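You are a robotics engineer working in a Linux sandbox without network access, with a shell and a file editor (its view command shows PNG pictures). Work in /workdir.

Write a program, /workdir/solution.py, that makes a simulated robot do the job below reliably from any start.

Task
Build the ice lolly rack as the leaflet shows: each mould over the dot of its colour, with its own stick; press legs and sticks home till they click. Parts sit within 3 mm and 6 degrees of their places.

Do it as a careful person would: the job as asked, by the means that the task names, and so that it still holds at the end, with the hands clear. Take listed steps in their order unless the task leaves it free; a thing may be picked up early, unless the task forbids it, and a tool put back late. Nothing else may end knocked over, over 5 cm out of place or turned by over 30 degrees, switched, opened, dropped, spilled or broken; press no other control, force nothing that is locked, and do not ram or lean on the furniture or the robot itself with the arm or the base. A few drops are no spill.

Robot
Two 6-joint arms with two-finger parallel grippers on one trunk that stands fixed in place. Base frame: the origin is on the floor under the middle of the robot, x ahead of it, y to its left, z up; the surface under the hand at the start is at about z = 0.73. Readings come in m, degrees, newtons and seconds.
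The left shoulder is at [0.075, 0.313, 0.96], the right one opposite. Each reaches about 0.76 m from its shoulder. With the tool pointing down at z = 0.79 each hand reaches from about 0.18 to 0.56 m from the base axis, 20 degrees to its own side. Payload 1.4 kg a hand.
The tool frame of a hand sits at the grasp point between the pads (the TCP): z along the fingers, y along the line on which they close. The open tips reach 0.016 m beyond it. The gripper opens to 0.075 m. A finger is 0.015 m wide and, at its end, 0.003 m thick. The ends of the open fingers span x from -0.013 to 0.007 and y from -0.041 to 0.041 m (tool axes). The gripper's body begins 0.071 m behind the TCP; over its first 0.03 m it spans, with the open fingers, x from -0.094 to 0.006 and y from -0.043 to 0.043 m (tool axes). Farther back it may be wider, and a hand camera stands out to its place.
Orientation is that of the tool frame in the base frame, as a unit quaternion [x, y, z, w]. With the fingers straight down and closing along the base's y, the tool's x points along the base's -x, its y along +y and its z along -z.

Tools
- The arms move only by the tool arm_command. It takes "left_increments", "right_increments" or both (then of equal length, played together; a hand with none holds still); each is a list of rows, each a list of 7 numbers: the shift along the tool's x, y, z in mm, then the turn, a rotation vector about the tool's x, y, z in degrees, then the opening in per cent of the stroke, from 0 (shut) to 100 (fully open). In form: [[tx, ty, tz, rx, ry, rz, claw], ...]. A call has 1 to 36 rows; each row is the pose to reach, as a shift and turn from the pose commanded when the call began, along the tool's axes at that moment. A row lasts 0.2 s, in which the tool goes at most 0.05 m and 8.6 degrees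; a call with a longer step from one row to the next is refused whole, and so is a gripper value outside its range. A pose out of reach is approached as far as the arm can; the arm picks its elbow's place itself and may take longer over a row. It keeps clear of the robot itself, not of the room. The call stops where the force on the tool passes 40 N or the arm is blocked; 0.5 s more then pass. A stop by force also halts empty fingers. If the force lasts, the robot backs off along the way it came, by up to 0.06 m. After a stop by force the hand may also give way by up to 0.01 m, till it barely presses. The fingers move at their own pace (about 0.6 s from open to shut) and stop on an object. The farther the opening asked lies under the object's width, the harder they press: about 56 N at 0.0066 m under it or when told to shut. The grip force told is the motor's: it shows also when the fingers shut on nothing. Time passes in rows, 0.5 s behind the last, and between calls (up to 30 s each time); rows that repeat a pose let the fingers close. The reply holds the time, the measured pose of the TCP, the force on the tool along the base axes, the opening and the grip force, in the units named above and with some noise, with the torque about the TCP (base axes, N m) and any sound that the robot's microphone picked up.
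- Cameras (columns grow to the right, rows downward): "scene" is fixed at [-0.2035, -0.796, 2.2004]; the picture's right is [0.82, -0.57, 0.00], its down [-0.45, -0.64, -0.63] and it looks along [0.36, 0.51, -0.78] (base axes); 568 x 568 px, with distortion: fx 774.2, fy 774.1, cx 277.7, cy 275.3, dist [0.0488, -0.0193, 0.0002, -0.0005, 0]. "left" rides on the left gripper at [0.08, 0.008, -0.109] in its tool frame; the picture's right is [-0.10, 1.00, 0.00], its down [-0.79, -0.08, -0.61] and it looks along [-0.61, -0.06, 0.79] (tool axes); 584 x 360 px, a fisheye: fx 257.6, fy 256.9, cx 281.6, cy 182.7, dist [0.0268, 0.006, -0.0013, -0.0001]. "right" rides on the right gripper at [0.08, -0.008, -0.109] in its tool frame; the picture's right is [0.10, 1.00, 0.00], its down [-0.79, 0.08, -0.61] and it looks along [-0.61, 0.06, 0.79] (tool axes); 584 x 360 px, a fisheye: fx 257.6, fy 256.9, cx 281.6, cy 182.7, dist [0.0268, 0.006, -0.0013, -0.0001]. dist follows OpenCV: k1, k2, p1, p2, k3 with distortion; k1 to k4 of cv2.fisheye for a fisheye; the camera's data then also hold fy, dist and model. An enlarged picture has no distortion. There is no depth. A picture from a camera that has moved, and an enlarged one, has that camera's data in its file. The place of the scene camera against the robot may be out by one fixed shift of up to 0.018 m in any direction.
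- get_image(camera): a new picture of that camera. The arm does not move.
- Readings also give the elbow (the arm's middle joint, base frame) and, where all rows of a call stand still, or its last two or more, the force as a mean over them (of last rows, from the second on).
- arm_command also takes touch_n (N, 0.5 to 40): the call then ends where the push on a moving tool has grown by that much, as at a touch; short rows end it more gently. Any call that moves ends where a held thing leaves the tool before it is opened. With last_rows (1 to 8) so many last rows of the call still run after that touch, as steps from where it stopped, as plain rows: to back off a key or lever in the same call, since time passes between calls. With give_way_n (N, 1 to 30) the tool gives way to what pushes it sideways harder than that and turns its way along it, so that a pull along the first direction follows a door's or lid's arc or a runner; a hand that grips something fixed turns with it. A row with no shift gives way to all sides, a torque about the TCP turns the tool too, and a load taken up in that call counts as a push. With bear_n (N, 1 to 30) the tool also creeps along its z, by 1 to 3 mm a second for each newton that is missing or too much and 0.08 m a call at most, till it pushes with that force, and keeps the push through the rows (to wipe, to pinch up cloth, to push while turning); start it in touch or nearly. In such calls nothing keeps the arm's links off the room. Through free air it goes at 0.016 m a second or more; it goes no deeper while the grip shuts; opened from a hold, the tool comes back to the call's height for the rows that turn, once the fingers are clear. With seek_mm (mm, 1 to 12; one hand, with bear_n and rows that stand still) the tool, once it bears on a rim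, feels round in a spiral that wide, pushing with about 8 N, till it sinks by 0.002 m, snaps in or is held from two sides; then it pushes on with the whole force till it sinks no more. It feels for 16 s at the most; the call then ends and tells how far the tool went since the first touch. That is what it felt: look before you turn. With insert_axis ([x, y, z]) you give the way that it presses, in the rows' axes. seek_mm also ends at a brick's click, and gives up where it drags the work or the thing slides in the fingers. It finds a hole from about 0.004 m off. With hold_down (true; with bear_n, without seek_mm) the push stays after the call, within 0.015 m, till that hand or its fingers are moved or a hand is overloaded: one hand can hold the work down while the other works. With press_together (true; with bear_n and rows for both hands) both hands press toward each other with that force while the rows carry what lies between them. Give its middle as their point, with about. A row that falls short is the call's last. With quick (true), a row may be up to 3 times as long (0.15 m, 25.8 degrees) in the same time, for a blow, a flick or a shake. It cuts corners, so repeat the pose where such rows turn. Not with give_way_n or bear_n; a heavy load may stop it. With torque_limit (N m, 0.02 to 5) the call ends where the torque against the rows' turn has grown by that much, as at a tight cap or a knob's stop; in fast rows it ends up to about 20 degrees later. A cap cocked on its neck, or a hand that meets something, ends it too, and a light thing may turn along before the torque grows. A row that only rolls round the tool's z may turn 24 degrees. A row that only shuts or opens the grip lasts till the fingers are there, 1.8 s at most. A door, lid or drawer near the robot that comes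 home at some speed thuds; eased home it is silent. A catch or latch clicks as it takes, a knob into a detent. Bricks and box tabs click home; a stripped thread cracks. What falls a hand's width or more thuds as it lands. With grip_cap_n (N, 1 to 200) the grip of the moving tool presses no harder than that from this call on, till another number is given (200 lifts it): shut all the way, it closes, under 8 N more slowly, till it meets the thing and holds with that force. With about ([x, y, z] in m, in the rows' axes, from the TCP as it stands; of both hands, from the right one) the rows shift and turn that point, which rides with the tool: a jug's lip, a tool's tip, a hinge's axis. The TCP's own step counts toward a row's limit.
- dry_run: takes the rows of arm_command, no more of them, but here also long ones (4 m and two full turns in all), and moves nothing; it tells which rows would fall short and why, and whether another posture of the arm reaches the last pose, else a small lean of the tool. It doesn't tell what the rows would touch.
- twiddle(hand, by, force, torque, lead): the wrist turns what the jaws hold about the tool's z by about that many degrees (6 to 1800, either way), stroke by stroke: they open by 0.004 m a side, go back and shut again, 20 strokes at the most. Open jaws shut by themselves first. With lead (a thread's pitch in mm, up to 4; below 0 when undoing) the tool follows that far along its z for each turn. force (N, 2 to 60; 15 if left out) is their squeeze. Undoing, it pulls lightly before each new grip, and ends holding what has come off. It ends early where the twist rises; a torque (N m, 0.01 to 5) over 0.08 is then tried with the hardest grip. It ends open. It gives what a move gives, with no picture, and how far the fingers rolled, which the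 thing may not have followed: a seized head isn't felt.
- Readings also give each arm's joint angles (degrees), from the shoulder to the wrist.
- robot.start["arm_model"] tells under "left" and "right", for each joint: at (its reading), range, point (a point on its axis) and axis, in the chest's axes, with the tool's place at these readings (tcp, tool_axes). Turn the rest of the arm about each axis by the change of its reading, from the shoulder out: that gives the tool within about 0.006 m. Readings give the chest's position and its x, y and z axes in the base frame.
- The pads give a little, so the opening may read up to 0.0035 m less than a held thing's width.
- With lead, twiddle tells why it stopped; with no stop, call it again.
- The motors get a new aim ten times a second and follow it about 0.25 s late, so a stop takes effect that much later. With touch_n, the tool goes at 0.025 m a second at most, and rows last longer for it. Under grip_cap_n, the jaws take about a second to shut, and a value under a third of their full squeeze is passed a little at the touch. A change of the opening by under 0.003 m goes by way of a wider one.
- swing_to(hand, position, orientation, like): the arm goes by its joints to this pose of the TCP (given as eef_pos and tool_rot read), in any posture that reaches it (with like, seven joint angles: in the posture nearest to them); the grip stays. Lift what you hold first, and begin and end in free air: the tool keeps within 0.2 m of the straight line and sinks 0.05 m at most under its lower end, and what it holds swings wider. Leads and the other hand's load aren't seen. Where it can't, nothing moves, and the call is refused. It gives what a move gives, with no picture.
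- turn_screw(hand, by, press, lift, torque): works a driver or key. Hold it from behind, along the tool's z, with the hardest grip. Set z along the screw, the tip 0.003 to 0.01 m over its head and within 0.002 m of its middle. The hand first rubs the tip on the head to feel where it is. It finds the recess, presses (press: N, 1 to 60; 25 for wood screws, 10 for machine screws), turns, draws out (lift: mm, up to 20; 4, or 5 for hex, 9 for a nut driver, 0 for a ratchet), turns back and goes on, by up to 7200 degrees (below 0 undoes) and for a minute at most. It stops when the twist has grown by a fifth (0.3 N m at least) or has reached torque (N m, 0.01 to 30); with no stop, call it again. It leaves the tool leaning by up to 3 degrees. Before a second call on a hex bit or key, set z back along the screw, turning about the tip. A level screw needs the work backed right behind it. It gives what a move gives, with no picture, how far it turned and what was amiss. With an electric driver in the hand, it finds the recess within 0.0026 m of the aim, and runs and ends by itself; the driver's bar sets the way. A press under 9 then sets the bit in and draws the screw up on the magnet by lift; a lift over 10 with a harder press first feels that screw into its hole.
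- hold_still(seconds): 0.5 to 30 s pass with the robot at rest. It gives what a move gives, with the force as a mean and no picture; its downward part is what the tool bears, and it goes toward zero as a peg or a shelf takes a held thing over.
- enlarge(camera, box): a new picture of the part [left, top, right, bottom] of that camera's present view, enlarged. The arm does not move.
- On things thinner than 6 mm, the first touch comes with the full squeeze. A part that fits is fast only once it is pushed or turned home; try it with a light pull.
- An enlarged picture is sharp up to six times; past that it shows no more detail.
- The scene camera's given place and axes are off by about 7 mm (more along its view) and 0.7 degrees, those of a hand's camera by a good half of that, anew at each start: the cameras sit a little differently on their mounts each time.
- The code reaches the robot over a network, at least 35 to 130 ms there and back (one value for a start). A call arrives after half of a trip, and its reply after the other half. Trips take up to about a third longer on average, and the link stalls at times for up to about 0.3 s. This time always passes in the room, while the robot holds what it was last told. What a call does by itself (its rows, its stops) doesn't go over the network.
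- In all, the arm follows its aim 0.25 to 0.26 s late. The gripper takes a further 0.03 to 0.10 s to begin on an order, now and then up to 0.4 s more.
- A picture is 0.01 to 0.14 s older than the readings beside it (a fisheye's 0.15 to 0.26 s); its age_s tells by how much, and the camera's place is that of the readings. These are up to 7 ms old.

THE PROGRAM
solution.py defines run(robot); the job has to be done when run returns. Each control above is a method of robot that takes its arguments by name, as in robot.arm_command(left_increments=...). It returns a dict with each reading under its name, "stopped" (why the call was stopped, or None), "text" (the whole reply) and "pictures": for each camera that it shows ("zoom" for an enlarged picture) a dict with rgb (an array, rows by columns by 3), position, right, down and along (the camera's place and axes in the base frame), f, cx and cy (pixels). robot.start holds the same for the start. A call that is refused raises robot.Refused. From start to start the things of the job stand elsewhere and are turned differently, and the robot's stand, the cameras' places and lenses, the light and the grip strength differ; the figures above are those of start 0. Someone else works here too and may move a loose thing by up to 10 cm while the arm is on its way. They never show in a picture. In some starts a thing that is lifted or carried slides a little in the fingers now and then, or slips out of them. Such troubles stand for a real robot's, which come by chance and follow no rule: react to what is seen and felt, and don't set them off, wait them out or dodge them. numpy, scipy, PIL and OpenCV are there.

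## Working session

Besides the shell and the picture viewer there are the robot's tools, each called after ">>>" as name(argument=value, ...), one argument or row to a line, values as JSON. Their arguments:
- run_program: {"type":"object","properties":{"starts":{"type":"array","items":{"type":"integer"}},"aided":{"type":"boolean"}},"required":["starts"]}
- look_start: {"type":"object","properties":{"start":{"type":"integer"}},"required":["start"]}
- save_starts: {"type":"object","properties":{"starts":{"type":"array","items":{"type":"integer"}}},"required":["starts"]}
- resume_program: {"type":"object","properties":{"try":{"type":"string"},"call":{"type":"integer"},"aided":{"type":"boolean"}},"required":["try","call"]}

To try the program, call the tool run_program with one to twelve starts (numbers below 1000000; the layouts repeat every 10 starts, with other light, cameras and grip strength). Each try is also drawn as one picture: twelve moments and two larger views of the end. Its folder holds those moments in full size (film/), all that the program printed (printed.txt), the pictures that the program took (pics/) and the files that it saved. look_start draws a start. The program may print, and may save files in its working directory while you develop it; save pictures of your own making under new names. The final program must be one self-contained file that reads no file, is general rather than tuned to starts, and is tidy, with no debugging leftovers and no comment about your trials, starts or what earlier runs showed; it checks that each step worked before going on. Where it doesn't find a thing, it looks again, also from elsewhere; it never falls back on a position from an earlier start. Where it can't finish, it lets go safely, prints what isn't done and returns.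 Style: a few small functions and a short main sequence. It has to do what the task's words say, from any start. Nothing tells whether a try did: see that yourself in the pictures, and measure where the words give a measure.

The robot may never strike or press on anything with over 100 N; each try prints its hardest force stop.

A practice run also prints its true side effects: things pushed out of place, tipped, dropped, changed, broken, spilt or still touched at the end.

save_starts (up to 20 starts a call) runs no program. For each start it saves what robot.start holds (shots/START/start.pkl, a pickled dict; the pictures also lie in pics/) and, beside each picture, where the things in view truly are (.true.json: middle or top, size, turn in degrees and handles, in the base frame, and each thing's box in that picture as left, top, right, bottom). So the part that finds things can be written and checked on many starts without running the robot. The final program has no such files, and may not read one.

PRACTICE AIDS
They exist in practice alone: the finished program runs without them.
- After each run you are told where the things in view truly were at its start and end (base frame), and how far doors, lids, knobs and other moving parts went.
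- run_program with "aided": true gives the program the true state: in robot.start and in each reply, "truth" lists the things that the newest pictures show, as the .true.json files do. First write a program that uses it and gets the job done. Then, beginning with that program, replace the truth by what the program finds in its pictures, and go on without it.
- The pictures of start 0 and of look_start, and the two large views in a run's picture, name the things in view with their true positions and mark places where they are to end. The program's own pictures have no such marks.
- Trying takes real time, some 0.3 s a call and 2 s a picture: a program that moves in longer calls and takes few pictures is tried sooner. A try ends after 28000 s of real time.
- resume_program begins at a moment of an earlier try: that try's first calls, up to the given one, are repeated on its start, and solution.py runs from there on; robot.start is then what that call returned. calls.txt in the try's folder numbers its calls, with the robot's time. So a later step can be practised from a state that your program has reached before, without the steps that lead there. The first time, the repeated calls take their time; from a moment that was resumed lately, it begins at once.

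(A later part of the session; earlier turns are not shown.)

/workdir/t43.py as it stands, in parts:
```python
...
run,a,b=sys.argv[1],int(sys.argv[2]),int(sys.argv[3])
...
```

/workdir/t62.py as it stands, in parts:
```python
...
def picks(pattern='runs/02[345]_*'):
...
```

```bash
cd /workdir; cat src/l_place.py src/d_model.py; cat t74.py t64.py fake.py
```

```text
# ---------------------------------------------------------------- putting a part in its place

CORNERS = np.array([(1, 1), (-1, -1), (1, -1), (-1, 1)])


def held_at(arm, shift, turn=(0, 0, 0)):
    """The tool's pose with the load's nose shifted from its place, and the load turned about the nose."""
    nose = arm.load.kind.nose
    return arm.load.goal @ pose(nose + shift, turn) @ pose(-nose) @ inv(arm.in_hand)


def offset(arm, y=0.0):
    """How far the load's nose, or a point beside it, is from its place."""
    point = arm.load.kind.nose + y * Y
    return carry(inv(arm.load.goal) @ arm.tool @ arm.in_hand, point) - point


def height(arm):
    """How far the higher end of the load is above its place."""
    return max(offset(arm, side * arm.load.kind.span)[2] for side in (1, -1))


def push(arm, T, force, rows):
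    arm.push(T, carry(arm.in_hand, arm.load.kind.nose), arm.load.goal[:3, :3] @ force, rows)


def raised(arm, level):
    """The tool's pose with the load lifted straight up till its nose is at least that far above its place."""
    return shifted(arm.tool, max(level - offset(arm)[2], 0) * Z)


def leaning(kind, corner):
    """The shift and the turn with which a part starts toward a corner of its seat."""
    return np.r_[-kind.aside * corner, 0], np.r_[kind.tilt * corner[::-1] * (-1, 1), 0]


def easy_corners(arm):
    """The corners of the seat, those first toward which the arm tilts the load most easily."""
    kind, poses = arm.load.kind, []
    for corner in CORNERS:
        aside, turn = leaning(kind, corner)
        poses += [held_at(arm, aside + level * Z, turn) for level in (kind.entry, kind.entry + 0.008)]
    return CORNERS[np.argsort(pose_costs(arm, np.array(poses), arm.width, arm.room.things(arm.load)).reshape(4, 2).sum(1))]


def line_up(arm):
    """Hold the load over its place and measure both. Tells if the load is about where it was thought to be."""
    room, part, before = arm.room, arm.load, arm.in_hand
    q, spare = arm.solve(held_at(arm, (part.kind.entry + 0.022) * Z))
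    if clearance(arm.balls(q)[None], [], arm.other.balls(), 0.04)[0] < 0.035:
        arm.other.park()
    arm.travel(q)
    views = watch(arm, 0.0012, part.surroundings)
    if not sight_seat(room, part.onto, views):
        views += islice(close_views(arm.other, part.surroundings, part.onto, 0.04, 0.4, views), 2)
        if not sight_seat(room, part.onto, views):
            find_rack(arm.other)
            raise Trouble(f"the {part.onto.name} is no longer where it was")
    arm.in_hand = inv(arm.tool) @ held_match(arm, views).pose
    note("in hand", step_of(arm.in_hand @ inv(before)))
    if held_costs(arm)[0] > 13:
        raise Trouble(f"the {part.name} has slid in the fingers")
    return length(part.shape.points(arm.in_hand) - part.shape.points(before)).max() < 0.015


def lower_in(arm):
    """Let the load's thin end down into its seat. Tells if nothing was in the way."""
    kind = arm.load.kind
    above = held_at(arm, (kind.entry + 0.007) * Z)
    arm.trace([raised(arm, kind.entry + 0.007), above], 0.006)
    arm.settle(above, 0.0012)
    arm.trace([held_at(arm, (kind.entry - 0.014) * Z)], 0.004)
    show("entered", arm)
    if height(arm) > kind.entry - 0.005:
        return False
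    arm.trace([held_at(arm, kind.lead * Z)], 0.007)
    show("lowered", arm)
    return height(arm) < kind.lead + 0.012


def feel_in(arm, corner, tap):
    """Set the tilted load down beside its place, draw it across till it sinks, and right it. Tells if it is in."""
    kind = arm.load.kind
    aside, turn = leaning(kind, corner)
    over = held_at(arm, aside + tap + (kind.entry + 0.005) * Z, turn)
    arm.trace([raised(arm, kind.entry + 0.005), over], 0.006)
    arm.settle(over, 0.0006)
    show("over", arm)
    arm.trace([shifted(over, -0.008 * Z)], 0.0025)
    show("low", arm)
    across = [share * aside for share in (1, 0, -0.6, -1.2, -1.8)]
    along = [y * Y for y in (0.0025, 0.005, 0, -0.0025, -0.005) if kind.span]
    for aim in tap + np.array(across + along):
        for _ in range(3):
            now, before = offset(arm), height(arm)
            push(arm, held_at(arm, aim + (now[2] - 0.0015) * Z, turn), 250 * (aim - now) * LEVEL - 2.2 * Z, 3)
            show("feel %s" % (aim * 1e3)[:2], arm)
            if not 0.6 * kind.entry < height(arm) < before - 0.001:
                break
        if height(arm) < 0.6 * kind.entry:
            break
    push(arm, held_at(arm, offset(arm) - 0.0015 * Z), -2.2 * Z, 6)
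    show("upright", arm)
    return height(arm) < 0.6 * kind.entry


def press_home(arm, force, most, aim=np.zeros(3)):
    """Push the load straight down, the harder the more it sticks, till it is down or has clicked there."""
    room, part = arm.room, arm.load
    while force < most and length(offset(arm) * LEVEL) < 0.008 and height(arm) > (-0.005 if part.kind.clicks else 0.0025):
        before, snaps, clicked = height(arm), room.snaps, part.clicked
        push(arm, held_at(arm, aim + max(offset(arm)[2] - 0.007, -0.001) * Z), -force * Z, 4)
        show("press %g" % force, arm)
        part.clicked |= part.kind.clicks and (room.missing_clicks <= 0 or room.snaps > snaps and height(arm) < 0.003)
        if clicked or part.clicked and room.missing_clicks <= 0:
            break
        force += 1.6 * (before - height(arm) < 0.003)


def press_stick(arm):
    """Press the stick into its mould. While its plug stands on the mould's rim, set it down again a little elsewhere."""
    press_home(arm, 1, 10)
    for aim in np.c_[np.vstack([(0, 0), CORNERS * (0.0022, 0.0016)]), np.zeros(5)]:
        if arm.load.clicked or height(arm) < 0.0045:
            break
        push(arm, arm.tool, -0.5 * Z, 5)
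        over = held_at(arm, aim + (offset(arm)[2] + 0.002) * Z)
        arm.trace([shifted(arm.tool, 0.002 * Z), over], 0.003)
        arm.settle(over, 0.001)
        show("again", arm)
        press_home(arm, 2.6, 10, aim)


def put_in(arm):
    """Bring the load into its place and let go of it there."""
    room, part, kind = arm.room, arm.load, arm.load.kind
    arm.in_hand, part.clicked = arm.in_hand @ HALF_TURNS[held_costs(arm).argmin()], False
    for attempt in range(4):
        if not line_up(arm):
            continue
        dump(room, "above " + part.name)
        if kind.lead:
            part.done = lower_in(arm)
            if part.done and kind.clicks:
                press_stick(arm)
        else:
            missing, corner = room.missing_clicks, easy_corners(arm)[attempt % 2]
            part.done = any(feel_in(arm, corner, tap * Y) or kind.clicks and room.missing_clicks < missing for tap in (0, 0.0012, -0.0012))
            part.clicked = kind.clicks and room.missing_clicks <= missing
            if part.done and not part.clicked:
                press_home(arm, 3, 10 if kind.clicks else 7)
                part.done = part.clicked or height(arm) < (0.003 if kind.clicks else 0.005)
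        if kind.clicks or not kind.lead:
            push(arm, arm.tool, -1.0 * Z, 5)
            show("relaxed", arm)
        if part.done:
            return let_go(arm)
        arm.trace([raised(arm, kind.entry + 0.02)], 0.006)
    raise Trouble(f"the {part.name} does not go into its place")


# ---------------------------------------------------------------- checking and pressing what is in the rack

def placed_match(room, part, views):
    """The best match for a part in its place, or on the way into it."""
    shifts = [level * Z for level in np.arange(0, part.kind.entry / 2 + 0.007, 0.006)]
    starts = [part.goal @ pose(shift) for shift in shifts + [(x, y, 0.006) for x, y in 0.005 * CORNERS]]
    return best_fit(part.shape, part.look, starts, views, [3] * 6, room.things(part), (0.005,), 0.72)


def rise(part, T):
    """How far a part at the pose T stands out of its seat; infinite if it is not in the seat at all."""
    moves = part.shape.points(T) - min((part.shape.points(part.goal @ turn) for turn in HALF_TURNS),
                                       key=lambda points: length(points - part.shape.points(T)).max())
    inside = length(moves * LEVEL).max() < 0.012 and np.abs(moves[:, 2]).max() < part.kind.entry - 0.003
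    return np.abs(moves[:, 2].mean()) + 0.3 * np.ptp(moves[:, 2]) if inside else np.inf


def seen_rise(room, part, views):
    """How far the pictures show the part to stand out of its seat, going by the rack in them or by the arms alone."""
    sight_seat(room, part.onto.onto if part.shape is STICK else part.onto, views)
    match = placed_match(room, part, views)
    for view in views: note("sits", part.name, match.score, step_of(inv(part.goal) @ match.pose), 1e3 * rise(part, match.pose), view=view, draw=[(match.pose, part.shape)])
    return min(rise(part, shifted(match.pose, z * Z)) for z in (0, room.parts[0].pose[2, 3])) if match.score > 0.4 else np.inf


def placed_views(room, part, count):
    """Pictures from close by of a part's place."""
    points = np.vstack([part.shape.points(part.goal), part.surroundings])
    return list(islice(close_views(nearer_arm(room, part.goal[:3, 3]), points, part), count))


LIGHT = [-3 * Z, -6 * Z]
FIRM = [-4 * Z, -7 * Z, -10 * Z, -13 * Z]
ROCKING = [-4 * Z, -8 * Z, 1.5 * Y - 6 * Z, -1.5 * Y - 6 * Z]
STIRRING = [(x, y, -down) for x, y in 1.1 * CORNERS for down in (2.5, 9)]


def press_on(room, part, forces):
    """Press on the top of a part in the rack with the fingertips, with one force after the other, till it clicks."""
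    top = part.shape.corners[:, 2].max() * Z + (0.019 * X if part.shape is MOULD else 0)
    seen, snaps = placed_match(room, part, placed_views(room, part, 2)), room.snaps
    spot, goal = carry(seen.pose if seen.score > 0.45 else part.goal, top), carry(part.goal, top)
    arm, T = touch(room, spot)
    for force in forces:
        for _ in range(5):
            tip = carry(arm.tool, FINGERTIP)
            if room.snaps > snaps and (part.shape is LEG or room.missing_clicks <= 0) or length((tip - spot) * LEVEL) > 0.012:
                break
            arm.push(shifted(T, (goal - spot) * LEVEL + (max(tip[2] - 0.004, goal[2]) - spot[2]) * Z), FINGERTIP, np.array(force), 4)
            note("  press on", part.name, force, (carry(arm.tool, FINGERTIP) - goal) * 1e3, room.missing_clicks)
            if carry(arm.tool, FINGERTIP)[2] > tip[2] - 0.003:
                break
    lift_off(arm)


def secure(room):
    """Press on legs and sticks till no click is missing. After any pop the legs come first, since they pop out easily."""
    legs, sticks = ([part for part in room.parts if part.done and part.shape is shape] for shape in (LEG, STICK))
    unsure = [part for part in sticks if not part.clicked]
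    rounds = [(unsure, FIRM), (legs, ROCKING), (unsure, STIRRING), (sticks, FIRM), (legs, ROCKING), (sticks, STIRRING)]
    harder, pops_before = ((part, forces) for parts, forces in rounds for part in parts), dict.fromkeys(legs, -1)
    for _ in range(10 + 8 * len(sticks)):
        due = [(leg, LIGHT) for leg in sorted(legs, key=pops_before.get) if pops_before[leg] < room.pops]
        part, forces = next(chain(due, harder), (None, None))
        if part is None or room.missing_clicks <= 0:
            break
        pops_before[part] = room.pops
        with going_on(room):
            press_on(room, part, forces)
    for part in sticks:
        part.clicked = room.missing_clicks <= 0


def leeway(part):
    """How far a part may seem to stand out. Whether a stick is quite home is told better by its click than by pictures."""
    return 0.009 if part.shape is STICK and part.clicked else 0.003


def confirm(room, part):
    """See that a part sits in its place; press it down if it stands out."""
    points, most = widened(np.vstack([part.shape.points(part.goal), part.surroundings]), 0.015), leeway(part)
    out = seen_rise(room, part, [arm.look(points) for arm in room.arms if arm.sees(points)])
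    for attempt in range(3):
        if out < most:
            break
        if attempt == 1 and out < np.inf and part.shape is not PAN:
            press_on(room, part, FIRM if part.shape is STICK else LIGHT)
        elif attempt == 1:
            find_rack(nearer_arm(room, part.goal[:3, 3]))
        out = seen_rise(room, part, placed_views(room, part, 3))
    part.seen_home = out < most
    if not part.seen_home:
        part.done = part.shape is STICK and (part.clicked or out < np.inf)
        raise Trouble(f"the {part.name} does not sit in its place")


# ---------------------------------------------------------------- the parts, the furniture and the robot's body

HOLE_Y = [100, 60, 20, -20, -60, -100]
DOT_X, SLOT_Y = -37.9, 137
BOARD_Z, TABLE_Z = -17, -28

# The room's frame lies in the middle of the rack base's top face, with x across it and the dots on the side of -x.
BASE = Shape([Block(-17, 0, (91.7, 303.6), radius=12.5)],
             rims=[ring((91.7, 303.6), 12.5, 0)],
             holes=[ring((58.4, 242.3), 7.7, 0)] + [ring((37, 9.1), 1, 0, (0, y)) for y in (SLOT_Y, -SLOT_Y)]
             + [ring((9.6, 9.6), 4.8, 0.5, (DOT_X, y)) for y in HOLE_Y])
PLATE = Shape([Block(-6, 0, (56, 298), radius=8.5)],
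              rims=[ring((56, 298), 8.5, 0)],
              holes=[ring((40.7, 25.1), 5, 0, (0, y)) for y in HOLE_Y]
              + [ring((21.3, 9.7), 1, 0, (0, y)) for y in (SLOT_Y, -SLOT_Y)])
PAN = Shape([Block(0, 23, (56, 240), radius=7)], rims=[ring((56, 240), 7, 23)])
LEG = Shape([Block(-12, 0, (36, 8), radius=1), Block(0, 70, (56, 8), radius=1), Block(70, 84, (20, 8), radius=1)])
MOULD = Shape([Block(-65, -63, (32, 16), (34, 18), radius=6), Block(-63, 0, (34, 18), (40, 23.6), radius=6.5),
               Block(0, 2.4, (48, 30), radius=7), Block(2.4, 15, (39.8, 23.9), radius=6)])
STICK = Shape([Block(-58, -5.8, (11.9, 2.6), radius=0.8), Block(-5.8, 0, (33, 17), radius=4),
               Block(0, 2.8, (46, 28), radius=7), Block(2.8, 36.3, (20, 9.6), radius=4),
               Block(36.3, 37.8, (20, 9.6), (18, 7.6), radius=3.5)])


def wooden_rack(x, side):
    posts = [box(x, sorted(side * np.array(y)), (BOARD_Z, 48)) for y in ((164, 170), (421, 427))]
    rails = [box(edge, sorted((side * 164, side * 427)), (39, 48)) for edge in ((x[0], x[0] + 8), (x[1] - 8, x[1]))]
    return posts + rails


GROUND = [(pose(), Shape([box((-230, 900), (-790, 900), (-80, TABLE_Z)), box((-190, 152), (-432, 432), (-40, BOARD_Z))]))]
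WOODWORK = [(pose(), Shape(wooden_rack((77, 123), -1) + wooden_rack((74, 126), 1)
                           + [Block(BOARD_Z, -3, (62, 9), at=(-80, y + side)) for y in (255, 335) for side in (9.5, -9.5)]
                           + [Block(BOARD_Z, -3, (12, 28), at=(x, y)) for y in (255, 335) for x in (-105, -55)]
                           + [Block(BOARD_Z, -5, (70, 10), at=(-125, y)) for y in (120, -120)]))]
BASKETS = Shape([Block(TABLE_Z, 31, (360, 226), (386, 250), 14, (12, 602)), box((-150, 190), (510, 700), (31, 50)),
                 box((380, 700), (-350, 350), (TABLE_Z, 70)), box((200, 380), (-210, 210), (TABLE_Z, 30))])
LEAFLET = (pose((0.16, 0, TABLE_Z / 1000), (0, 30, 0)), Shape([box((0, 15), (-212, 212), (0, 315))]))
PALE_THINGS = [(pose(), BASKETS), LEAFLET]
UNSEEN_PARTS = [(pose(), Shape([box((-200, 350), (-700, 600), (TABLE_Z, 85))]))]
STAND = Shape([box((-200, 160), (-425, 425), (785, 870)), box((-60, 60), (-60, 60), (870, 1700))])


def row_of_balls(a, b, radius):
    count = int(length(np.subtract(a, b)) / (1.5 * radius) + 1.8)
    return np.c_[np.linspace(a, b, count), np.full(count, radius)] / 1000


def finger_balls():
    """The finger on the side of +y, with the grip shut."""
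    rows = []
    for z in (14.4, 11.5, 8, 4, -1, -7, -14, -22, -31, -41, -52):
        r = np.interp(z, (-50, -10, 16), (12.5, 4.5, 1.5))
        back = np.interp(z, (-50, -38, -22, 16), (-97, -56, -37, -3))
        rows.append(row_of_balls((7 - r, r, z), (back + r, r, z), r))
    return np.vstack(rows)


FINGER = finger_balls()
PALM = np.vstack([row_of_balls((-3, y, -75), (-89, y, -75), 14) for y in (-33, -11, 11, 33)]
                 + [row_of_balls((-44, 0, -100), (-44, 0, -190), 32), row_of_balls((-84, 0, -97), (-84, 0, -97), 20)])
CAMERA = {hand: np.vstack([row_of_balls((-10, 0, -124), (70, 7 * side, -124), 8), [(*TCP_TO_CAMERA + 0.009 * side * Y, 0.018)]])
          for hand, side in SIDE.items()}
LINK_BALLS = {1: row_of_balls((0, 0, 110), (0, 0, 264), 50), 2: row_of_balls((0, 0, 55), (245, 0, 60), 48),
              4: row_of_balls((-10, 0, 0), (80, 0, 0), 37)}


def carry_balls(T, balls):
    centres = carry(T, balls[..., :3])
    return np.concatenate([centres, np.broadcast_to(balls[..., 3:], centres.shape[:-1] + (1,))], -1)


def finger_pair(opening):
    """The balls of both fingers for an opening, or for each of several."""
    finger = FINGER + np.asarray(opening)[..., None, None] * (0, 0.5, 0, 0)
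    return np.concatenate([finger, finger * (1, -1, 1, 1)], -2)
from t62 import *
from collections import defaultdict
P=picks('runs/02[3456]_*'); D=defaultdict(list)
for p in P: D[(p['run'][-1],p['name'])].append(p)
for key in sorted(D):
    ps=D[key]
    if sum(p['end']!='ok' for p in ps)>=1 and key[1] not in('plate','leg') or max(p['cost'] for p in ps)>5.5:
        print('L%s %s'%key)
        for p in ps:
            c=KINDS[p['name'].split()[-1]].grips.make(p['numbers'][None])[2][0]
            print('   ',p['run'][:3],p['hand'][0],' '.join('%d'%round(x) for x in p['numbers']),'| %.1f %.1f'%(p['cost'],c),'w%.0f/%.0f'%(p['got']*1e3,p['want']*1e3),p['end'].replace('the ','').replace(p['name'],'').replace('fingers have ','')[:16])
from dev2 import *
def table(room,part,top=6):
  for arm in room.arms:
    things=room.things(part)
    numbers,costs=pick_grips(arm,part,things)
    for n,c in list(zip(numbers,costs))[:top]:
        (grip, square), (width, _), (gc,_) = part.kind.grips.make(n * np.array([[1] * 7, [1] * 5 + [0] * 2]))
        T=part.pose@grip; q,sp=arm.solve(T)
        print(arm.hand,round(c,1),'grip %.1f'%gc,n.round(0),round(width*1e3),q.round(0),'spare %.0f'%sp,'stand %.0f'%(1e3*clearance(arm.balls(q,.07)[None],room.stand)[0]),'things %.0f'%(1e3*clearance(arm.balls(q,opening_for(width,n))[None],things)[0]))
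if __name__=='__main__':
    room=state('025_start89','done_leg',-1)
    part=[p for p in room.parts if p.name=='plate'][0]
    print(step_of(part.pose),step_of(inv(room.robot_pose)@part.pose))
    table(room,part,10)
"""offline kinematic stand-in: perception stubbed, planning real"""
import sys, os, time, pickle, traceback
sys.path.insert(0,'/workdir')
import lib
from dev import *
T0=time.time()
class Fake:
    Refused=RuntimeError
    def __init__(s,start,room): s.start=start; s.room=room; s.n=0; s.t=0; s.aim={h:tool_of(h,start) for h in SIDE}; s.open={h:.075 for h in SIDE}; s.stop={h:0 for h in SIDE}; s.pics=0; s.text=''
    def reply(s):
        r=dict(stopped=None,text=s.text,t=s.t); s.text=''
        for h,T in s.aim.items():
            q,sp=inverse(h,T); sg=-SIDE[h]
            if sp<-2: print('   !!! joint limit',h,q,sp)
            r[h+'_eef_pos']=T[:3,3]; r[h+'_tool_rot']=Rotation.from_matrix(T[:3,:3]).as_quat(); r[h+'_opening']=max(s.open[h],s.stop[h]); r[h+'_force']=np.zeros(3)
            r[h+'_joint angles']=[sg*q[0],q[1],0,q[2],q[3],90+sg*q[4],sg*q[5]]
        s.n+=1; return r
    def arm_command(s,**k):
        for h in SIDE:
            rows=k.get(h+'_increments')
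            if rows:
                P=np.array([np.eye(4)]+[nudge(r[:6]) for r in rows]); far,ang=gap(P[:-1],P[1:])
                assert far.max()<=.05 and ang.max()<=8.6 and len(rows)<=36,(far,ang)
                s.aim[h]=s.aim[h]@P[-1]; s.open[h]=rows[-1][6]/100*.075; s.t+=.2*len(rows)+.65
                if s.open[h]>s.stop[h]+.002 and s.open[h]>0 and getattr(s,'held',{}).get(h): s.stop[h]=0; s.held[h]=False
        return s.reply()
    def hold_still(s,seconds): s.t+=seconds+.15; return s.reply()
def note(*a,view=None,draw=()):
    f=lambda x: '%.4g'%x if isinstance(x,float) else str(x)
    if a[0]=='  press on': R.snaps+=1
    if a[0] in('in hand','watch','onto','pre-grasp','sits','inspect','gripped','board'): return
    print('#%d t%.0f c%.0f'%(R.robot.n,R.robot.t,time.time()-T0),*map(f,a),flush=True)
def show(tag,arm):
    if tag.startswith('press') and not arm.load.clicked: arm.room.snaps+=arm.load.kind.clicks*(arm.room.random.random()>MISS)
MISS=float(os.environ.get('MISS',0))
lib.note=note; lib.show=show; lib.dump=lambda *a:None
def look(self,points=None):
    self.room.call('hold_still',seconds=.5); self.room.robot.pics+=1; self.room.robot.n+=1
    v=View.__new__(View); v.T=self.camera_at(self.read,self.errors); v.size=np.array([584,360]); v.f=self.fisheye.f; v.centre=self.fisheye.centre; v.dist=self.fisheye.dist; return v
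Arm.look=look
lib.fit=lambda shape,look,T,views,*a,**k:Match(T,.95,np.eye(6)*1e-2 if len(views)>1 else np.eye(6)*9)
lib.guesses=lambda *a,**k:[]
lib.outline=None
def push(self,T,point,force,rows):
    if force[2]<-.9 and self.load: T=held_at(self,np.zeros(3))
    self.follow(np.linspace(self.q,self.solve(T)[0],rows+1)[1:])
Arm.push=push
_grasp=lib.grasp
def grasp(arm,part,grip,width,*a):
    _so=arm.set_opening
    def so(o,**k):
        if o==0: R.robot.stop[arm.hand]=width-.001; R.robot.held[arm.hand]=True
        _so(o,**k)
    arm.set_opening=so
    try: return _grasp(arm,part,grip,width,*a)
    finally: del arm.set_opening
lib.grasp=grasp
def setup(i):
    global R
    import dev2
    room=dev2.state('024_start7%d'%i,'surveyed'); room.robot.start=room.reply
    for p in room.parts:
        p.snags=0
        if p.pose is None: print('   not found',p.name)
    room.robot=Fake(room.robot.start,room); room.robot.held={}; room.reply=room.robot.reply(); R=room
    return room
if __name__=='__main__':
  for i in map(int,sys.argv[1:]):
    room=setup(i); print('LAYOUT',i); T0=time.time()
    try: build(room,room.steps)
    except Exception: traceback.print_exc(file=sys.stdout)
    print('END',i,[p.name for p in room.parts if not p.done],'calls',room.robot.n,'pics',room.robot.pics,'t',round(room.robot.t),'cpu',round(time.time()-T0),flush=True)
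```

```bash
cd /workdir; cat t62.py; OMP_NUM_THREADS=1 python3 t74.py 2>&1 | head -150
```

```text
from dev import *
import re
def picks(pattern='runs/02[345]_*'):
    out=[]
    for run in sorted(glob.glob(pattern)):
        name=last=cur=None
        for l in open(run+'/log.txt'):
            w=l.split()
            if len(w)<6 or not l.startswith('#'): continue
            if w[4]=='=====': name=' '.join(w[5:-1]); last=None
            elif w[4]=='try': last=(w[5],float(w[6]),np.array(l.split('[')[1].split(']')[0].split(),float))
            elif w[4]=='gripped' and last:
                cur=dict(run=run[5:],n=int(w[0][1:]),name=name,hand=last[0],cost=last[1],numbers=last[2],got=float(w[-2]),want=float(w[-1]),miss=np.array(l.split('[')[1].split(']')[0].split(),float),end='ok',slid=None); out.append(cur); last=None
            elif w[4]=='TROUBLE' and cur and cur['end']=='ok' and cur['slid'] is None and int(w[0][1:])<cur['n']+30 and cur['name']==name: cur['end']=' '.join(w[5:])[:60]
            elif w[4]=='watch' and cur and cur['slid'] is None and cur['end']=='ok' and float(w[5])>.6: cur['slid']=np.array(l.split('[')[1].split(']')[0].split(),float)
    return out
KINDS={k.name:k for k in {p.kind for s in leaflet_steps(list(COLOURS)) for p in s}}
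if __name__=='__main__':
    P=picks(); print(len(P),sum(p['end']!='ok' for p in P))
    for p in P:
        g=KINDS[p['name'].split()[-1]].grips; T,w,c=g.make(p['numbers'][None]); sh=w[0]*500*np.tan(np.radians(np.abs(p['numbers'][5:])))
        big=p['slid'] is not None and (np.abs(p['slid'][3:]).max()>12)
        if p['end']!='ok' or sh.max()>3.5 or big:
            print(p['run'],p['n'],p['name'],p['numbers'].round(0),'c%.1f'%c[0],'w%.0f/%.0f'%(p['got']*1e3,p['want']*1e3),'sh',sh.round(1),'miss%.1f'%length(p['miss'][:3]),p['end'].replace('the ','')[:32],'' if not big else p['slid'].round(0))
L0 orange stick
    023 r 1 0 5 27 243 -6 -9 | 5.3 1.4 w19/20  has left hand
    023 r 1 0 3 0 237 -3 0 | 3.7 0.5 w45/46 ok
    024 r 1 0 5 32 252 -13 -17 | 6.0 2.3 w19/20 ok
    025 r 1 0 2 -24 241 -14 -13 | 6.2 1.2 w11/10 ok
    026 r 1 1 -5 27 112 -13 -16 | 6.3 2.3 w19/20 ok
L1 blue mould
    023 l 1 1 6 -21 316 -4 -11 | 5.3 0.6 w37/38 ok
    023 r 1 1 2 15 155 2 -7 | 1.3 0.5 w40/38 ok
    024 l 1 1 6 -14 320 -4 -7 | 4.9 0.5 w38/38 ok
    025 l 1 1 6 -19 317 -5 -8 | 4.9 0.5 w55/38 missed 
    025 l 1 1 0 -22 314 -4 -11 | 5.7 0.4 w36/38 ok
    026 l 1 1 5 -21 312 -5 -4 | 5.9 0.4 w37/38 ok
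L1 blue stick
    023 r 1 0 4 17 231 3 4 | 2.7 0.8 w19/20 ok
    024 r 1 1 -10 0 130 1 5 | 5.2 1.0 w0/46 missed 
    024 r 1 1 -11 1 132 4 -12 | 3.6 1.9 w45/46 ok
    025 r 1 1 -11 1 132 5 -12 | 4.6 1.9 w45/46  has left hand
    025 r 1 0 0 -21 39 -4 4 | 3.6 0.5 w10/10 ok
    026 r 1 1 -11 1 132 -2 -10 | 4.1 1.3 w2/46 missed 
    026 r 0 0 -1 -51 261 20 -3 | 4.4 1.1 w2/2 ok
L1 orange stick
    023 r 1 0 12 1 221 3 12 | 6.1 3.3 w0/46 missed 
    023 r 0 0 -2 -24 59 15 -13 | 3.8 1.0 w2/2 ok
    024 r 1 0 13 0 224 9 10 | 7.2 4.3 w2/46 missed 
    024 r 0 1 -2 -55 38 -21 10 | 5.6 1.5 w25/2 missed 
    024 r 0 1 0 -52 38 -24 8 | 5.6 1.6 w26/2 missed 
    024 r 0 1 7 -48 41 -20 4 | 4.7 1.2 w2/2 ok
    025 r 1 0 12 0 223 10 13 | 6.4 3.7 w2/46 missed 
    025 r 0 1 6 -55 52 -23 1 | 4.9 1.6 w2/2 ok
    026 r 1 0 8 2 225 8 16 | 7.7 1.7 w36/46 missed 
    026 r 1 0 9 1 224 11 13 | 7.0 2.0 w1/46 missed 
    026 r 0 1 8 -48 47 -23 1 | 4.7 1.3 w2/2 ok
L1 yellow stick
    023 r 1 1 -3 -28 331 7 11 | 3.6 0.6 w11/10 ok
    024 r 1 1 -1 -28 332 7 9 | 3.6 0.6 w11/10 ok
    025 r 1 1 2 -1 327 9 11 | 3.7 0.8 w36/46 missed 
    025 r 1 1 -5 -44 310 19 -2 | 4.0 1.1 w10/10 ok
    026 r 1 1 -2 -49 315 2 -4 | 4.2 0.6 w11/10 ok
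L2 purple stick
    023 r 1 1 6 0 327 -2 2 | 4.0 0.6 w45/46 right hand is ca
    023 r 1 1 8 1 330 3 2 | 3.9 0.9 w44/46 ok
    024 r 1 1 6 0 327 3 5 | 3.8 0.7 w45/46 ok
    025 r 1 0 -5 5 33 10 2 | 3.9 0.8 w45/46 ok
    026 r 1 1 -1 9 328 4 5 | 3.7 0.6 w45/46 ok
L2 yellow stick
    023 r 1 0 -8 4 57 -13 5 | 4.6 1.1 w44/46  has left hand
    023 r 1 1 4 3 310 5 9 | 3.5 0.7 w44/46 ok
    024 r 1 0 -4 4 57 -14 -3 | 4.9 0.9 w45/46 ok
    025 r 1 1 9 2 306 -16 -4 | 4.4 2.7 w8/46 missed 
    025 r 1 0 -11 -49 240 11 2 | 3.8 0.7 w11/10 ok
    026 r 1 1 8 2 307 -13 -5 | 4.2 1.0 w44/46 ok
L3 orange mould
    023 l 1 0 1 6 253 -12 -5 | 5.1 0.9 w49/48  is caught on so
    023 l 1 1 4 14 237 -14 -4 | 2.5 1.0 w40/38 ok
    024 l 1 0 1 12 212 20 -1 | 4.0 1.1 w46/38 missed 
    024 l 1 1 7 -27 268 7 -7 | 4.2 0.6 w38/38  is caught on so
    024 l 1 1 4 16 254 5 -3 | 2.7 0.9 w39/38  is caught on so
    024 l 1 1 6 13 259 6 -5 | 3.6 0.8 w40/38 left hand is cau
    024 l 1 1 0 14 241 -11 -2 | 2.0 0.7 w55/38 missed 
    024 l 1 0 3 13 214 9 -8 | 2.1 0.7 w10/38 missed 
    024 l 1 0 0 -33 268 1 1 | 3.8 0.2 w49/36 missed 
    024 l 1 0 2 -31 272 2 1 | 3.7 0.2 w48/36 missed 
    024 l 1 0 4 -33 271 4 2 | 3.7 0.3 w50/36 missed 
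    024 l 1 0 2 -33 272 2 4 | 4.1 0.3 w50/36 missed 
    025 l 1 1 -1 16 236 -18 5 | 4.6 2.3 w2/38 missed 
    025 l 1 1 11 11 259 -11 -16 | 3.9 2.3 w47/38 missed 
    025 l 1 1 -1 14 248 -5 -3 | 1.7 0.6 w39/38  has left hand
    025 l 1 1 -1 15 248 -3 -1 | 1.7 0.6 w39/38 ok
    026 l 1 1 4 14 244 -22 2 | 3.5 1.4 w0/38 missed 
    026 l 1 0 6 -51 263 3 -3 | 4.1 0.6 w35/34 ok
L3 pan
    023 r 1 0 1 21 151 2 -3 | 1.9 0.5 w56/56 ok
    024 r 1 0 -3 21 153 1 -3 | 2.0 0.5 w56/56 ok
    025 l 1 0 -14 25 129 -13 6 | 2.6 3.2 w57/56  is caught on so
    025 r 1 0 -8 25 135 -2 -14 | 2.5 3.1 w56/56 ok
    026 r 1 1 -18 23 218 4 7 | 2.3 1.0 w55/56 ok
L4 blue mould
    023 l 0 1 4 14 231 -4 -3 | 1.5 0.6 w23/22 ok
    024 l 0 0 4 13 134 -4 -2 | 1.6 0.6 w23/22 ok
    025 l 0 0 4 13 134 -3 -4 | 1.7 0.6 w23/22  is caught on so
    025 l 0 1 2 14 231 -1 -1 | 1.6 0.6 w23/22 ok
    026 l 0 1 3 14 230 -4 -3 | 1.6 0.6 w23/22 ok
L5 green stick
    023 r 1 1 12 -48 110 -3 -5 | 3.2 0.5 w10/10  is caught on so
    023 r 1 0 4 1 234 3 6 | 3.5 0.6 w45/46 ok
    024 r 1 1 16 -40 106 -3 -1 | 3.2 0.4 w10/10 ok
    025 r 1 0 -14 -46 251 1 0 | 3.3 0.4 w10/10 ok
    026 r 1 1 14 -43 106 2 5 | 3.3 0.5 w10/10 ok
L5 purple stick
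    023 r 1 0 10 0 231 -7 -5 | 3.0 1.2 w44/46 ok
    024 r 1 0 12 -2 236 -8 -1 | 3.7 1.4 w45/46 ok
    025 r 1 1 -8 0 124 -9 4 | 3.3 0.9 w46/46 ok
    026 r 1 0 8 3 238 -9 5 | 3.0 1.2 w45/46  has left hand
    026 r 1 0 9 0 232 -6 -4 | 2.8 0.9 w44/46 ok
L8 blue stick
    023 r 1 0 -2 -26 279 -27 6 | 5.5 1.7 w2/10 missed 
    023 r 1 0 1 -32 303 -25 -1 | 4.8 1.4 w2/10 missed 
    023 r 1 1 0 -21 339 5 -8 | 3.4 0.5 w11/10 ok
    024 r 1 0 0 -25 305 -24 -5 | 4.4 1.2 w2/10 missed 
    024 r 0 0 0 -21 321 -4 -4 | 3.2 0.2 w2/2 ok
    025 r 1 0 1 -30 308 -21 -6 | 4.4 1.1 w10/10  has left hand
    025 r 1 1 -4 -45 315 12 -5 | 3.8 0.8 w11/10 ok
    026 l 1 0 1 -24 231 -15 7 | 4.9 1.0 w11/10 ok
L8 orange mould
    023 l 1 1 9 2 326 -2 19 | 7.5 3.8 w45/48 ok
    024 l 1 1 11 2 325 0 20 | 6.8 4.0 w47/48 ok
    025 l 1 1 11 3 325 0 19 | 6.9 3.8 w70/48 missed 
    025 l 1 1 9 3 325 0 21 | 6.8 4.1 w69/48 missed 
    025 l 1 1 10 3 326 1 23 | 7.6 5.0 w71/48 missed 
    025 l 1 1 12 1 325 5 16 | 8.1 4.8 w46/48 ok
    026 l 1 1 9 -1 322 -1 21 | 9.8 4.2 w46/48 ok
L8 purple mould
    023 l 0 1 17 15 236 0 11 | 5.7 1.2 w23/22 ok
    024 l 0 1 -11 16 159 5 8 | 5.1 0.8 w24/22 ok
    025 l 1 1 -6 14 255 -4 -1 | 6.1 0.4 w39/38 ok
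    026 l 0 0 7 15 102 -20 -15 | 3.6 1.4 w8/22 missed 
L9 green stick
    023 r 1 1 -4 28 111 0 0 | 5.8 0.9 w19/20 right arm was st
L9 purple stick
    023 r 1 0 -6 -20 279 2 0 | 3.3 0.3 w11/10 right hand is ca
    023 r 1 0 5 18 244 -10 2 | 3.1 1.2 w19/20 ok
```

```bash
cd /workdir; grep -n -m40 -E "try|STOPPED|TROUBLE|=====" runs/026_start99/log.txt | cut -c1-200
```

```text
25:#140 t187 r475 c48 ===== pan 0 
27:#146 t225 r519 c55 try right 1.833 [  1.     1.     4.45  21.54 169.67   3.24  -2.3 ] 
51:#190 t298 r648 c57 ===== leg 0 
53:#198 t314 r673 c60 try left 0.5348 [  1.     0.    -0.17  26.36 169.65  -1.24  -4.24] 
77:#242 t385 r802 c63 ===== leg 0 
79:#251 t400 r824 c66 try right 0.4789 [  1.     1.    -0.29  28.31 212.66   1.1    1.62] 
103:#300 t480 r952 c69 ===== plate 0 
105:#309 t499 r977 c72 try right 0.5198 [  1.     0.    -2.89  -4.97 179.88  -1.67   2.62] 
107:#314 t508 r987 c72 STOPPED right None 0.0695 
108:#314 t508 r987 c72 TROUBLE the right arm falls short 
109:#314 t508 r987 c72 ===== plate 1 
111:#321 t518 r1002 c74 try right 0.5024 [  1.     0.    -2.27  -5.19 178.79  -0.91   1.32] 
113:#327 t530 r1015 c74 STOPPED right None 0.0683 
114:#327 t530 r1015 c74 TROUBLE the right arm falls short 
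115:#327 t530 r1015 c74 ===== plate 2 
118:#334 t539 r1032 c76 try right 0.497 [  1.     0.    -1.26  -2.86 180.85  -3.47   0.89] 
120:#340 t550 r1044 c76 STOPPED right None 0.0692 
121:#340 t550 r1044 c76 TROUBLE the right arm falls short 
122:#340 t550 r1044 c76 ===== plate 3 
124:#347 t559 r1060 c78 try right 0.5197 [  1.     0.    -0.74  -2.79 180.97  -1.56  -3.36] 
126:#354 t571 r1076 c78 STOPPED right None 0.0691 
127:#354 t571 r1076 c78 TROUBLE the right arm falls short 
128:#356 t574 r1080 c78 ===== plate 4 
130:#363 t584 r1095 c80 try right 0.5203 [  1.     0.    -0.92  -5.12 183.46  -0.68   0.31] 
132:#368 t593 r1105 c80 STOPPED right None 0.0678 
133:#368 t593 r1105 c80 TROUBLE the right arm falls short 
134:#368 t593 r1105 c80 ===== plate 5 
136:#375 t602 r1121 c82 try right 0.4912 [  1.     0.    -1.45  -2.97 182.52  -3.3   -1.2 ] 
138:#381 t614 r1135 c82 STOPPED right None 0.0694 
139:#381 t614 r1135 c82 TROUBLE the right arm falls short 
140:#381 t614 r1135 c82 ===== plate 6 
142:#388 t623 r1153 c83 try left 0.518 [  1.     1.     0.79  -3.95 193.92   2.31   3.53] 
144:#397 t643 r1175 c84 STOPPED left None 0.0697 
145:#397 t643 r1175 c84 TROUBLE the left arm falls short 
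146:#399 t646 r1178 c84 ===== plate 7 
148:#408 t665 r1205 c85 try right 0.5421 [  1.     0.    -0.94  -2.98 173.68  -0.48  -1.08] 
150:#413 t675 r1217 c86 STOPPED right None 0.0685 
151:#413 t675 r1217 c86 TROUBLE the right arm falls short 
152:#415 t678 r1220 c86 ===== plate 8 
154:#422 t687 r1236 c88 try right 0.5037 [  1.     0.    -0.83  -2.84 178.05  -3.17  -0.71] 
```

```bash
cd /workdir; cat > t75.py <<'E'
from t62 import *
P=[p for p in picks('runs/02[3456]_*') if p['name'].split()[-1] in('mould','stick')]
def kind(p):
    w=p['want']*1e3
    return 'thin' if w<4 else 'blade' if w<12 else 'mid' if w<25 else 'flange' if p['name'].endswith('stick') else 'wide'
for k in ('thin','blade','mid','wide','flange'):
    ps=[p for p in P if kind(p)==k]
    for ax,nm in((5,'roll'),(6,'yaw')):
        print(k,nm,end=': ')
        for lo,hi in((0,4),(4,8),(8,12),(12,16),(16,20),(20,30)):
            s=[p for p in ps if lo<=abs(p['numbers'][ax])<hi]
            print('%d-%d %d/%d'%(lo,hi,sum('missed' in p['end'] or 'left' in p['end'][-12:] for p in s),len(s)),end=' | ')
        print()
E
OMP_NUM_THREADS=1 python3 t75.py; grep -n -A40 "===== purple mould 0" runs/026_start98/log.txt | cut -c1-170 | head -60
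```

```text
thin roll: 0-4 0/11 | 4-8 0/9 | 8-12 0/7 | 12-16 0/4 | 16-20 0/2 | 20-30 2/4 | 
thin yaw: 0-4 0/23 | 4-8 0/11 | 8-12 2/2 | 12-16 0/1 | 16-20 0/0 | 20-30 0/0 | 
blade roll: 0-4 0/59 | 4-8 0/34 | 8-12 0/3 | 12-16 0/8 | 16-20 0/5 | 20-30 3/4 | 
blade yaw: 0-4 1/60 | 4-8 2/42 | 8-12 0/4 | 12-16 0/5 | 16-20 0/2 | 20-30 0/0 | 
mid roll: 0-4 0/138 | 4-8 0/22 | 8-12 0/6 | 12-16 0/4 | 16-20 0/0 | 20-30 1/1 | 
mid yaw: 0-4 0/112 | 4-8 0/47 | 8-12 0/8 | 12-16 1/3 | 16-20 0/1 | 20-30 0/0 | 
wide roll: 0-4 6/45 | 4-8 2/25 | 8-12 3/3 | 12-16 0/3 | 16-20 2/2 | 20-30 1/1 | 
wide yaw: 0-4 6/40 | 4-8 4/27 | 8-12 0/4 | 12-16 0/0 | 16-20 2/4 | 20-30 2/4 | 
flange roll: 0-4 3/44 | 4-8 0/14 | 8-12 5/11 | 12-16 0/3 | 16-20 1/1 | 20-30 0/0 | 
flange yaw: 0-4 0/42 | 4-8 2/17 | 8-12 3/9 | 12-16 3/3 | 16-20 1/1 | 20-30 0/1 | 
220:#591 t1020 r1791 c126 ===== purple mould 0 
221-#600 t1037 r1810 c126 inspect 0.8604 [-0.78 -0.21 -0.25 -3.26  7.22 -0.66] [097]
222-#600 t1037 r1817 c133 try left 3.609 [  0.     0.     6.92  15.06 101.73 -20.41 -15.06] 
223-#607 t1058 r1837 c134 pre-grasp 0.7003 [-0.28  0.41 -0.31  0.4  -0.44  0.16] [098]
224-#615 t1068 r1856 c135 gripped [ 1.05 -0.34 -0.13 -0.1  -0.01  0.1 ] 0.008 0.0225 
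225-#618 t1075 r1865 c135 TROUBLE the fingers have missed the purple mould 
226-#628 t1090 r1889 c136 find rack 0.9026 [099]
227-#628 t1090 r1889 c136 board [1.63 0.45 0.   0.   0.   0.05] 
228-#628 t1090 r1889 c136 ===== orange mould 1 
229-#636 t1105 r1909 c137 inspect 0.7863 [-0.07 -0.94  0.82  0.23 -0.1  -0.11] [100]
230-#636 t1105 r1934 c159 drag {(np.float64(0.035), np.float64(0.0), np.float64(0.0)): np.float64(17.18612727085774), (np.float64(0.024748737341529166), np.float64(0.0247
231-#652 t1154 r1984 c160 TROUBLE neither hand can get at the orange mould 
232-#656 t1161 r1991 c160 ===== purple mould 1 
233-#662 t1169 r2006 c160 inspect 0.1346 [ 2.4  -0.92  3.69  0.55  2.87  0.18] [101]
234-#662 t1169 r2006 c161 inspect wider 0.02 0.9103 [102]
235-#662 t1169 r2016 c169 try left 5.271 [  0.     0.   -15.16  -0.59 140.94 -15.7    7.8 ] 
236-#662 t1169 r2017 c170 try left 5.425 [  0.     1.   -15.44  16.54 158.12  -6.01  -5.48] 
237-#662 t1169 r2018 c171 try left 5.545 [  0.     0.   -11.98  14.98 142.35   3.49 -10.64] 
238-#662 t1169 r2020 c172 try left 5.672 [  0.     1.    12.52  -2.39 242.29  22.17 -15.76] 
239-#662 t1169 r2021 c172 try left 6.419 [  0.     0.     1.99  -1.12 200.7  -15.31  -2.82] 
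240-#662 t1169 r2021 c173 try left 6.469 [  0.     1.     3.64  -0.65 179.41  14.02   1.76] 
241-#662 t1169 r2023 c174 try left 6.479 [  1.     0.     4.77  15.5  163.12  -0.31   4.74] 
242-#662 t1169 r2024 c175 try left 6.546 [  0.     0.   -13.71  -0.9  180.51 -11.13   4.24] 
243-#662 t1169 r2025 c176 try left 6.552 [  0.     0.   -17.33  13.88 215.83   2.59  12.78] 
244-#662 t1169 r2025 c176 try left 6.555 [  0.     1.     2.22  -1.78 187.09  15.82  -2.84] 
245-#662 t1169 r2026 c177 try left 6.596 [  0.     0.     6.97  -2.47 178.14 -16.49   0.3 ] 
246-#662 t1169 r2027 c178 try left 6.613 [  0.     1.   -12.59  -0.47 207.21  14.32  -4.39] 
247-#662 t1169 r2027 c179 try left 6.708 [  0.     1.    14.59   1.81 159.94  12.3    7.41] 
248-#662 t1169 r2028 c179 try left 6.708 [  0.     0.   -14.72  15.49 198.8    9.88   4.11] 
249-#662 t1169 r2029 c180 try left 6.709 [  0.     0.     4.3   -1.57 138.   -14.25   7.19] 
250-#662 t1169 r2029 c181 try left 6.709 [  0.     0.    -5.84  15.64 203.16   7.6   11.81] 
251-#662 t1169 r2030 c181 try left 6.838 [  0.     0.   -11.78  12.88 171.84  11.37  -1.54] 
252-#662 t1169 r2031 c182 try left 6.87 [  0.     0.   -15.57  -0.33 167.3  -10.99  -2.92] 
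253-#662 t1169 r2031 c182 try left 6.874 [  1.     0.     7.24  16.5  150.9    1.49   6.93] 
254-#662 t1169 r2032 c183 try left 6.879 [  0.     1.     5.72  15.16 161.2   -8.46 -13.15] 
255-#662 t1169 r2045 c195 drag {(np.float64(2.1431318985078684e-18), np.float64(0.035), np.float64(0.0)): np.float64(4.449778678823291), (np.float64(-0.024748737341529162
256-#674 t1219 r2094 c196 TROUBLE neither hand can get at the purple mould 
257-#674 t1219 r2094 c196 ===== orange mould 2 
258-#681 t1230 r2110 c196 inspect 0 [-0.  0.  0. -0. -0.  0.] [103]
259-#681 t1230 r2111 c197 inspect wider 0.02 0.8636 [104]
260-#681 t1230 r2135 c220 drag {(np.float64(0.035), np.float64(0.0), np.float64(0.0)): np.float64(15.216997780634674), (np.float64(0.024748737341529166), np.float64(0.024
```

```bash
cd /workdir; cat > t76.py <<'E'
import glob,re
for run in sorted(glob.glob('runs/02[3456]_*')):
    seq={}; name=None
    for l in open(run+'/log.txt'):
        w=l.split()
        if len(w)<6 or not l.startswith('#'): continue
        if w[4]=='=====': name=' '.join(w[5:-1]); seq.setdefault(name,[]).append('|')
        elif name is None: continue
        elif w[4]=='try':
            if seq[name][-1].startswith('t'): seq[name][-1]='t+'+w[6][:3]
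            else: seq[name].append('t'+w[6][:3])
        elif w[4]=='drag':
            c=[float(x) for x in re.findall(r'\): np.float64\(([\d.]+)\)',l)]
            seq[name].append('DRAG%.1f'%min(c) if c else 'DRAG-')
        elif w[4]=='TROUBLE':
            t=' '.join(w[5:]); seq[name].append('miss' if 'missed' in t else 'caught' if 'caught' in t else 'drop' if 'left the' in t else 'nofinger' if 'no finger' in t else '' if 'neither' in t else t[-14:].replace(' ','_'))
    for n,s in seq.items():
        if any('DRAG' in x for x in s): print(run[5:],n,' '.join(x for x in s if x)[:230])
E
python3 t76.py
```

```text
023_start51 blue mould | | t+65. DRAG2.7 nofinger | t+61. DRAG2.7 nofinger | t5.3 t_in_its_place | t1.2
023_start51 orange stick | | t6.1 miss | t5.5 DRAG2.4 | DRAG2.0 | DRAG1.9 | t4.0 r_where_it_was | t3.8 t_in_its_place | t_in_its_place | t_in_its_place | not_to_be_seen |
023_start58 orange mould | | DRAG2.5 | DRAG2.8 | t7.5
024_start71 orange stick | | DRAG2.1 nofinger | DRAG2.2 nofinger | t7.1 miss | DRAG3.3 | t+5.5 miss | t+5.6 miss | t4.7
024_start78 orange mould | | t8.6 DRAG2.6 | DRAG3.0 | t6.8
025_start80 orange stick | | DRAG1.7 | t6.1
025_start81 orange stick | | DRAG2.1 nofinger | t6.3 miss | t4.8
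025_start83 orange mould | t+27. | t4.6 miss | t+3.9 miss | DRAG1.9 | t+6.8 DRAG1.9 | t1.7 drop | t1.7
025_start88 orange mould | | DRAG2.6 | t6.9 miss | t+6.8 miss | DRAG2.7 | t+7.5 miss | t6.1 DRAG2.7 | t+8.1
026_start91 blue mould | | t+65. DRAG2.7 nofinger | t5.8
026_start91 orange stick | | DRAG2.1 nofinger | DRAG2.1 nofinger | DRAG2.1 nofinger | DRAG2.1 nofinger | t7.6 miss | t7.0 miss | DRAG2.6 | t4.6
026_start98 orange mould | | DRAG3.5 | DRAG3.2 | t9.8
026_start98 purple mould | t3.6 miss | t+6.8 DRAG4.2 | DRAG4.5 nofinger | DRAG2.6 nofinger | DRAG2.5 nofinger | DRAG2.4 nofinger | DRAG2.5 nofinger | t9.0 DRAG2.5 nofinger | DRAG2.5 nofinger | DRAG2.6 nofinger | DRAG2.4 nofinger | DRAG2.5 nofinger | DRAG2
```

View /workdir/runs/026_start98/n102.jpg

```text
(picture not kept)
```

```bash
cd /workdir; cat mont.py | head -30; cat t43.py; python3 - <<'E'
import cv2,numpy as np
ims=[cv2.imread('runs/026_start98/n%03d.jpg'%k) for k in (100,103,104)]
ims=[cv2.resize(i,(420,int(420*i.shape[0]/i.shape[1]))) for i in ims]
h=max(i.shape[0] for i in ims)
cv2.imwrite('v/a.jpg',np.hstack([np.pad(i,((0,h-i.shape[0]),(0,0),(0,0))) for i in ims]))
E
OMP_NUM_THREADS=1 python3 t43.py 026_start98 640 653 | cut -c1-220
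```

```text
import sys
from PIL import Image, ImageDraw
def mont(out, files, cols=3, scale=1.0):
    ims=[Image.open(f).convert('RGB') for f in files]
    w=int(max(i.width for i in ims)*scale); h=int(max(i.height for i in ims)*scale)
    rows=(len(ims)+cols-1)//cols
    W=Image.new('RGB',(w*cols,h*rows))
    for k,(im,f) in enumerate(zip(ims,files)):
        im=im.resize((int(im.width*scale),int(im.height*scale)),Image.LANCZOS)
        ImageDraw.Draw(im).text((3,3),f.split('/')[-1],fill=(255,0,0))
        W.paste(im,((k%cols)*w,(k//cols)*h))
    W.save(out)
if __name__=='__main__':
    mont(sys.argv[1],sys.argv[4:],int(sys.argv[2]),float(sys.argv[3]))
from dev import *
from t21 import parse
run,a,b=sys.argv[1],int(sys.argv[2]),int(sys.argv[3])
R={d['n']:d for d in parse(f'runs/{run}/replies.txt')}; prev=None
for n in range(a-3,b+1):
    if n not in R: break
    d=R[n]
    if n>=a:
      hs=[h for h in SIDE if h+'_increments' in d['args']]
      if hs and prev:
        hand=hs[0]; k,row=d['args'][hand+'_increments']; aim=tool_of(hand,prev)@nudge(row[:6]); T=tool_of(hand,d)
        print(n,hand[0],k,'move',np.array(row).round(0),'lag %.1f'%length(step_of(inv(T)@aim)[:3]),(inverse(hand,aim)[0]-inverse(hand,T)[0]).round(1),'q',joints_of(hand,d).round(0),'F',np.array(d[hand+'_force']),'at',np.array(d[hand+'_eef_pos']).round(3),d.get('heard',''))
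      else: print(n,d['name'])
    if 'left_eef_pos' in d: prev=d
640 l 4 move [  3. -14.  12.   0.   0.   0.   4.] lag 0.4 [-0.   0.1 -0.2  0.1 -0.1  0. ] q [ 6. 70. 58.  5.  7. 86.] F [0.  0.1 1. ] at [0.73 0.4  0.78] 
641 l 4 move [  1. -14.  12.   0.   0.   0.   4.] lag 1.4 [-0.1 -0.1 -0.1  0.2 -0.  -0. ] q [ 6. 72. 58.  2.  7. 86.] F [-1.6 -0.2  0.6] at [0.73 0.4  0.77] 
642 l 2 move [-1.  1. -1.  0. -0.  0.  4.] lag 0.8 [-0.  -0.1 -0.   0.2  0.   0. ] q [ 6. 72. 58.  2.  7. 86.] F [-3.2  0.6  0.5] at [0.73 0.4  0.77] 
643 l 2 move [-1.  0. -0.  0. -0.  0.  4.] lag 1.9 [ 0.1 -0.2 -0.   0.1  0.2 -0. ] q [ 6. 72. 58.  3.  7. 86.] F [-12.7  -0.6   3.1] at [0.73 0.4  0.76] 
644 l 2 move [ 0.  2. -1. -0. -0. -0.  4.] lag 0.7 [ 0.1 -0.1  0.3 -0.4  0.2 -0. ] q [ 6. 72. 57.  3.  7. 86.] F [-2.3  1.   0.5] at [0.73 0.4  0.77] 
645 l 4 move [ 1. -5.  4. -0. -0. -0.  4.] lag 4.8 [ 0.   0.5 -0.  -0.1  0.1 -0. ] q [ 6. 72. 57.  2.  7. 86.] F [-2.6 -0.8  2. ] at [0.73 0.4  0.76] 
646 l 4 move [  2. -25.   4.   4.   0.  -1.   4.] lag 24.7 [ 0.   0.7  0.6  2.6  0.3 -0.3] q [ 6. 72. 57.  2.  7. 86.] F [3.2 1.2 1.2] at [0.73 0.4  0.76] 
647 l 13 move [-67. -11.   3.  -0.   0.   0.   4.] lag 13.5 [-0.5 -0.5 -0.1 -1.3 -0.7  0.3] q [-1. 72. 60.  2.  2. 81.] F [-1.4  1.7  1.4] at [0.72 0.33 0.75] 
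648 l 5 move [ 4. 10. -2. -1.  0.  0.  4.] lag 10.4 [ 0.5 -0.2 -0.5 -0.4  0.1  0.5] q [-1. 72. 60.  2.  1. 81.] F [-2.   0.5  1.2] at [0.72 0.33 0.75] 
649 l 4 move [ -3.  21. -16.  -1.   0.   0.   4.] lag 14.8 [-0.  -1.3  0.4 -0.8 -0.1  0. ] q [-1. 70. 60.  3.  2. 81.] F [ 2.8 -0.2 -1.9] at [0.72 0.33 0.76] 
650 l 2 move [-2.  7. -4. -1. -0.  0.  4.] lag 2.9 [ 0.1  0.2  0.1  0.1 -0.  -0. ] q [-1. 69. 60.  3.  1. 81.] F [ 2.1  0.3 -1.1] at [0.73 0.33 0.77] 
651 l 2 move [ 1. -2.  1.  0.  0. -0.  4.] lag 1.0 [ 0.   0.2 -0.3  0.2 -0.1  0. ] q [-1. 69. 61.  3.  2. 81.] F [ 1.7 -0.2 -1.7] at [0.72 0.33 0.77] 
652 l 4 move [ -2.  14. -13.   0.   0.   0.   4.] lag 0.8 [-0.1 -0.1  0.1  0.1 -0.2 -0. ] q [-1. 67. 60.  6.  2. 81.] F [ 1.5  0.  -1.7] at [0.73 0.33 0.79] 
653 l 5 move [ 15.  20. -17.   0.  -0.   0.   4.] lag 2.4 [ 0.2  0.2 -0.6  0.3  0.4  0.2] q [ 1. 64. 61.  8.  3. 82.] F [1.3 0.1 0. ] at [0.72 0.35 0.81] 
```

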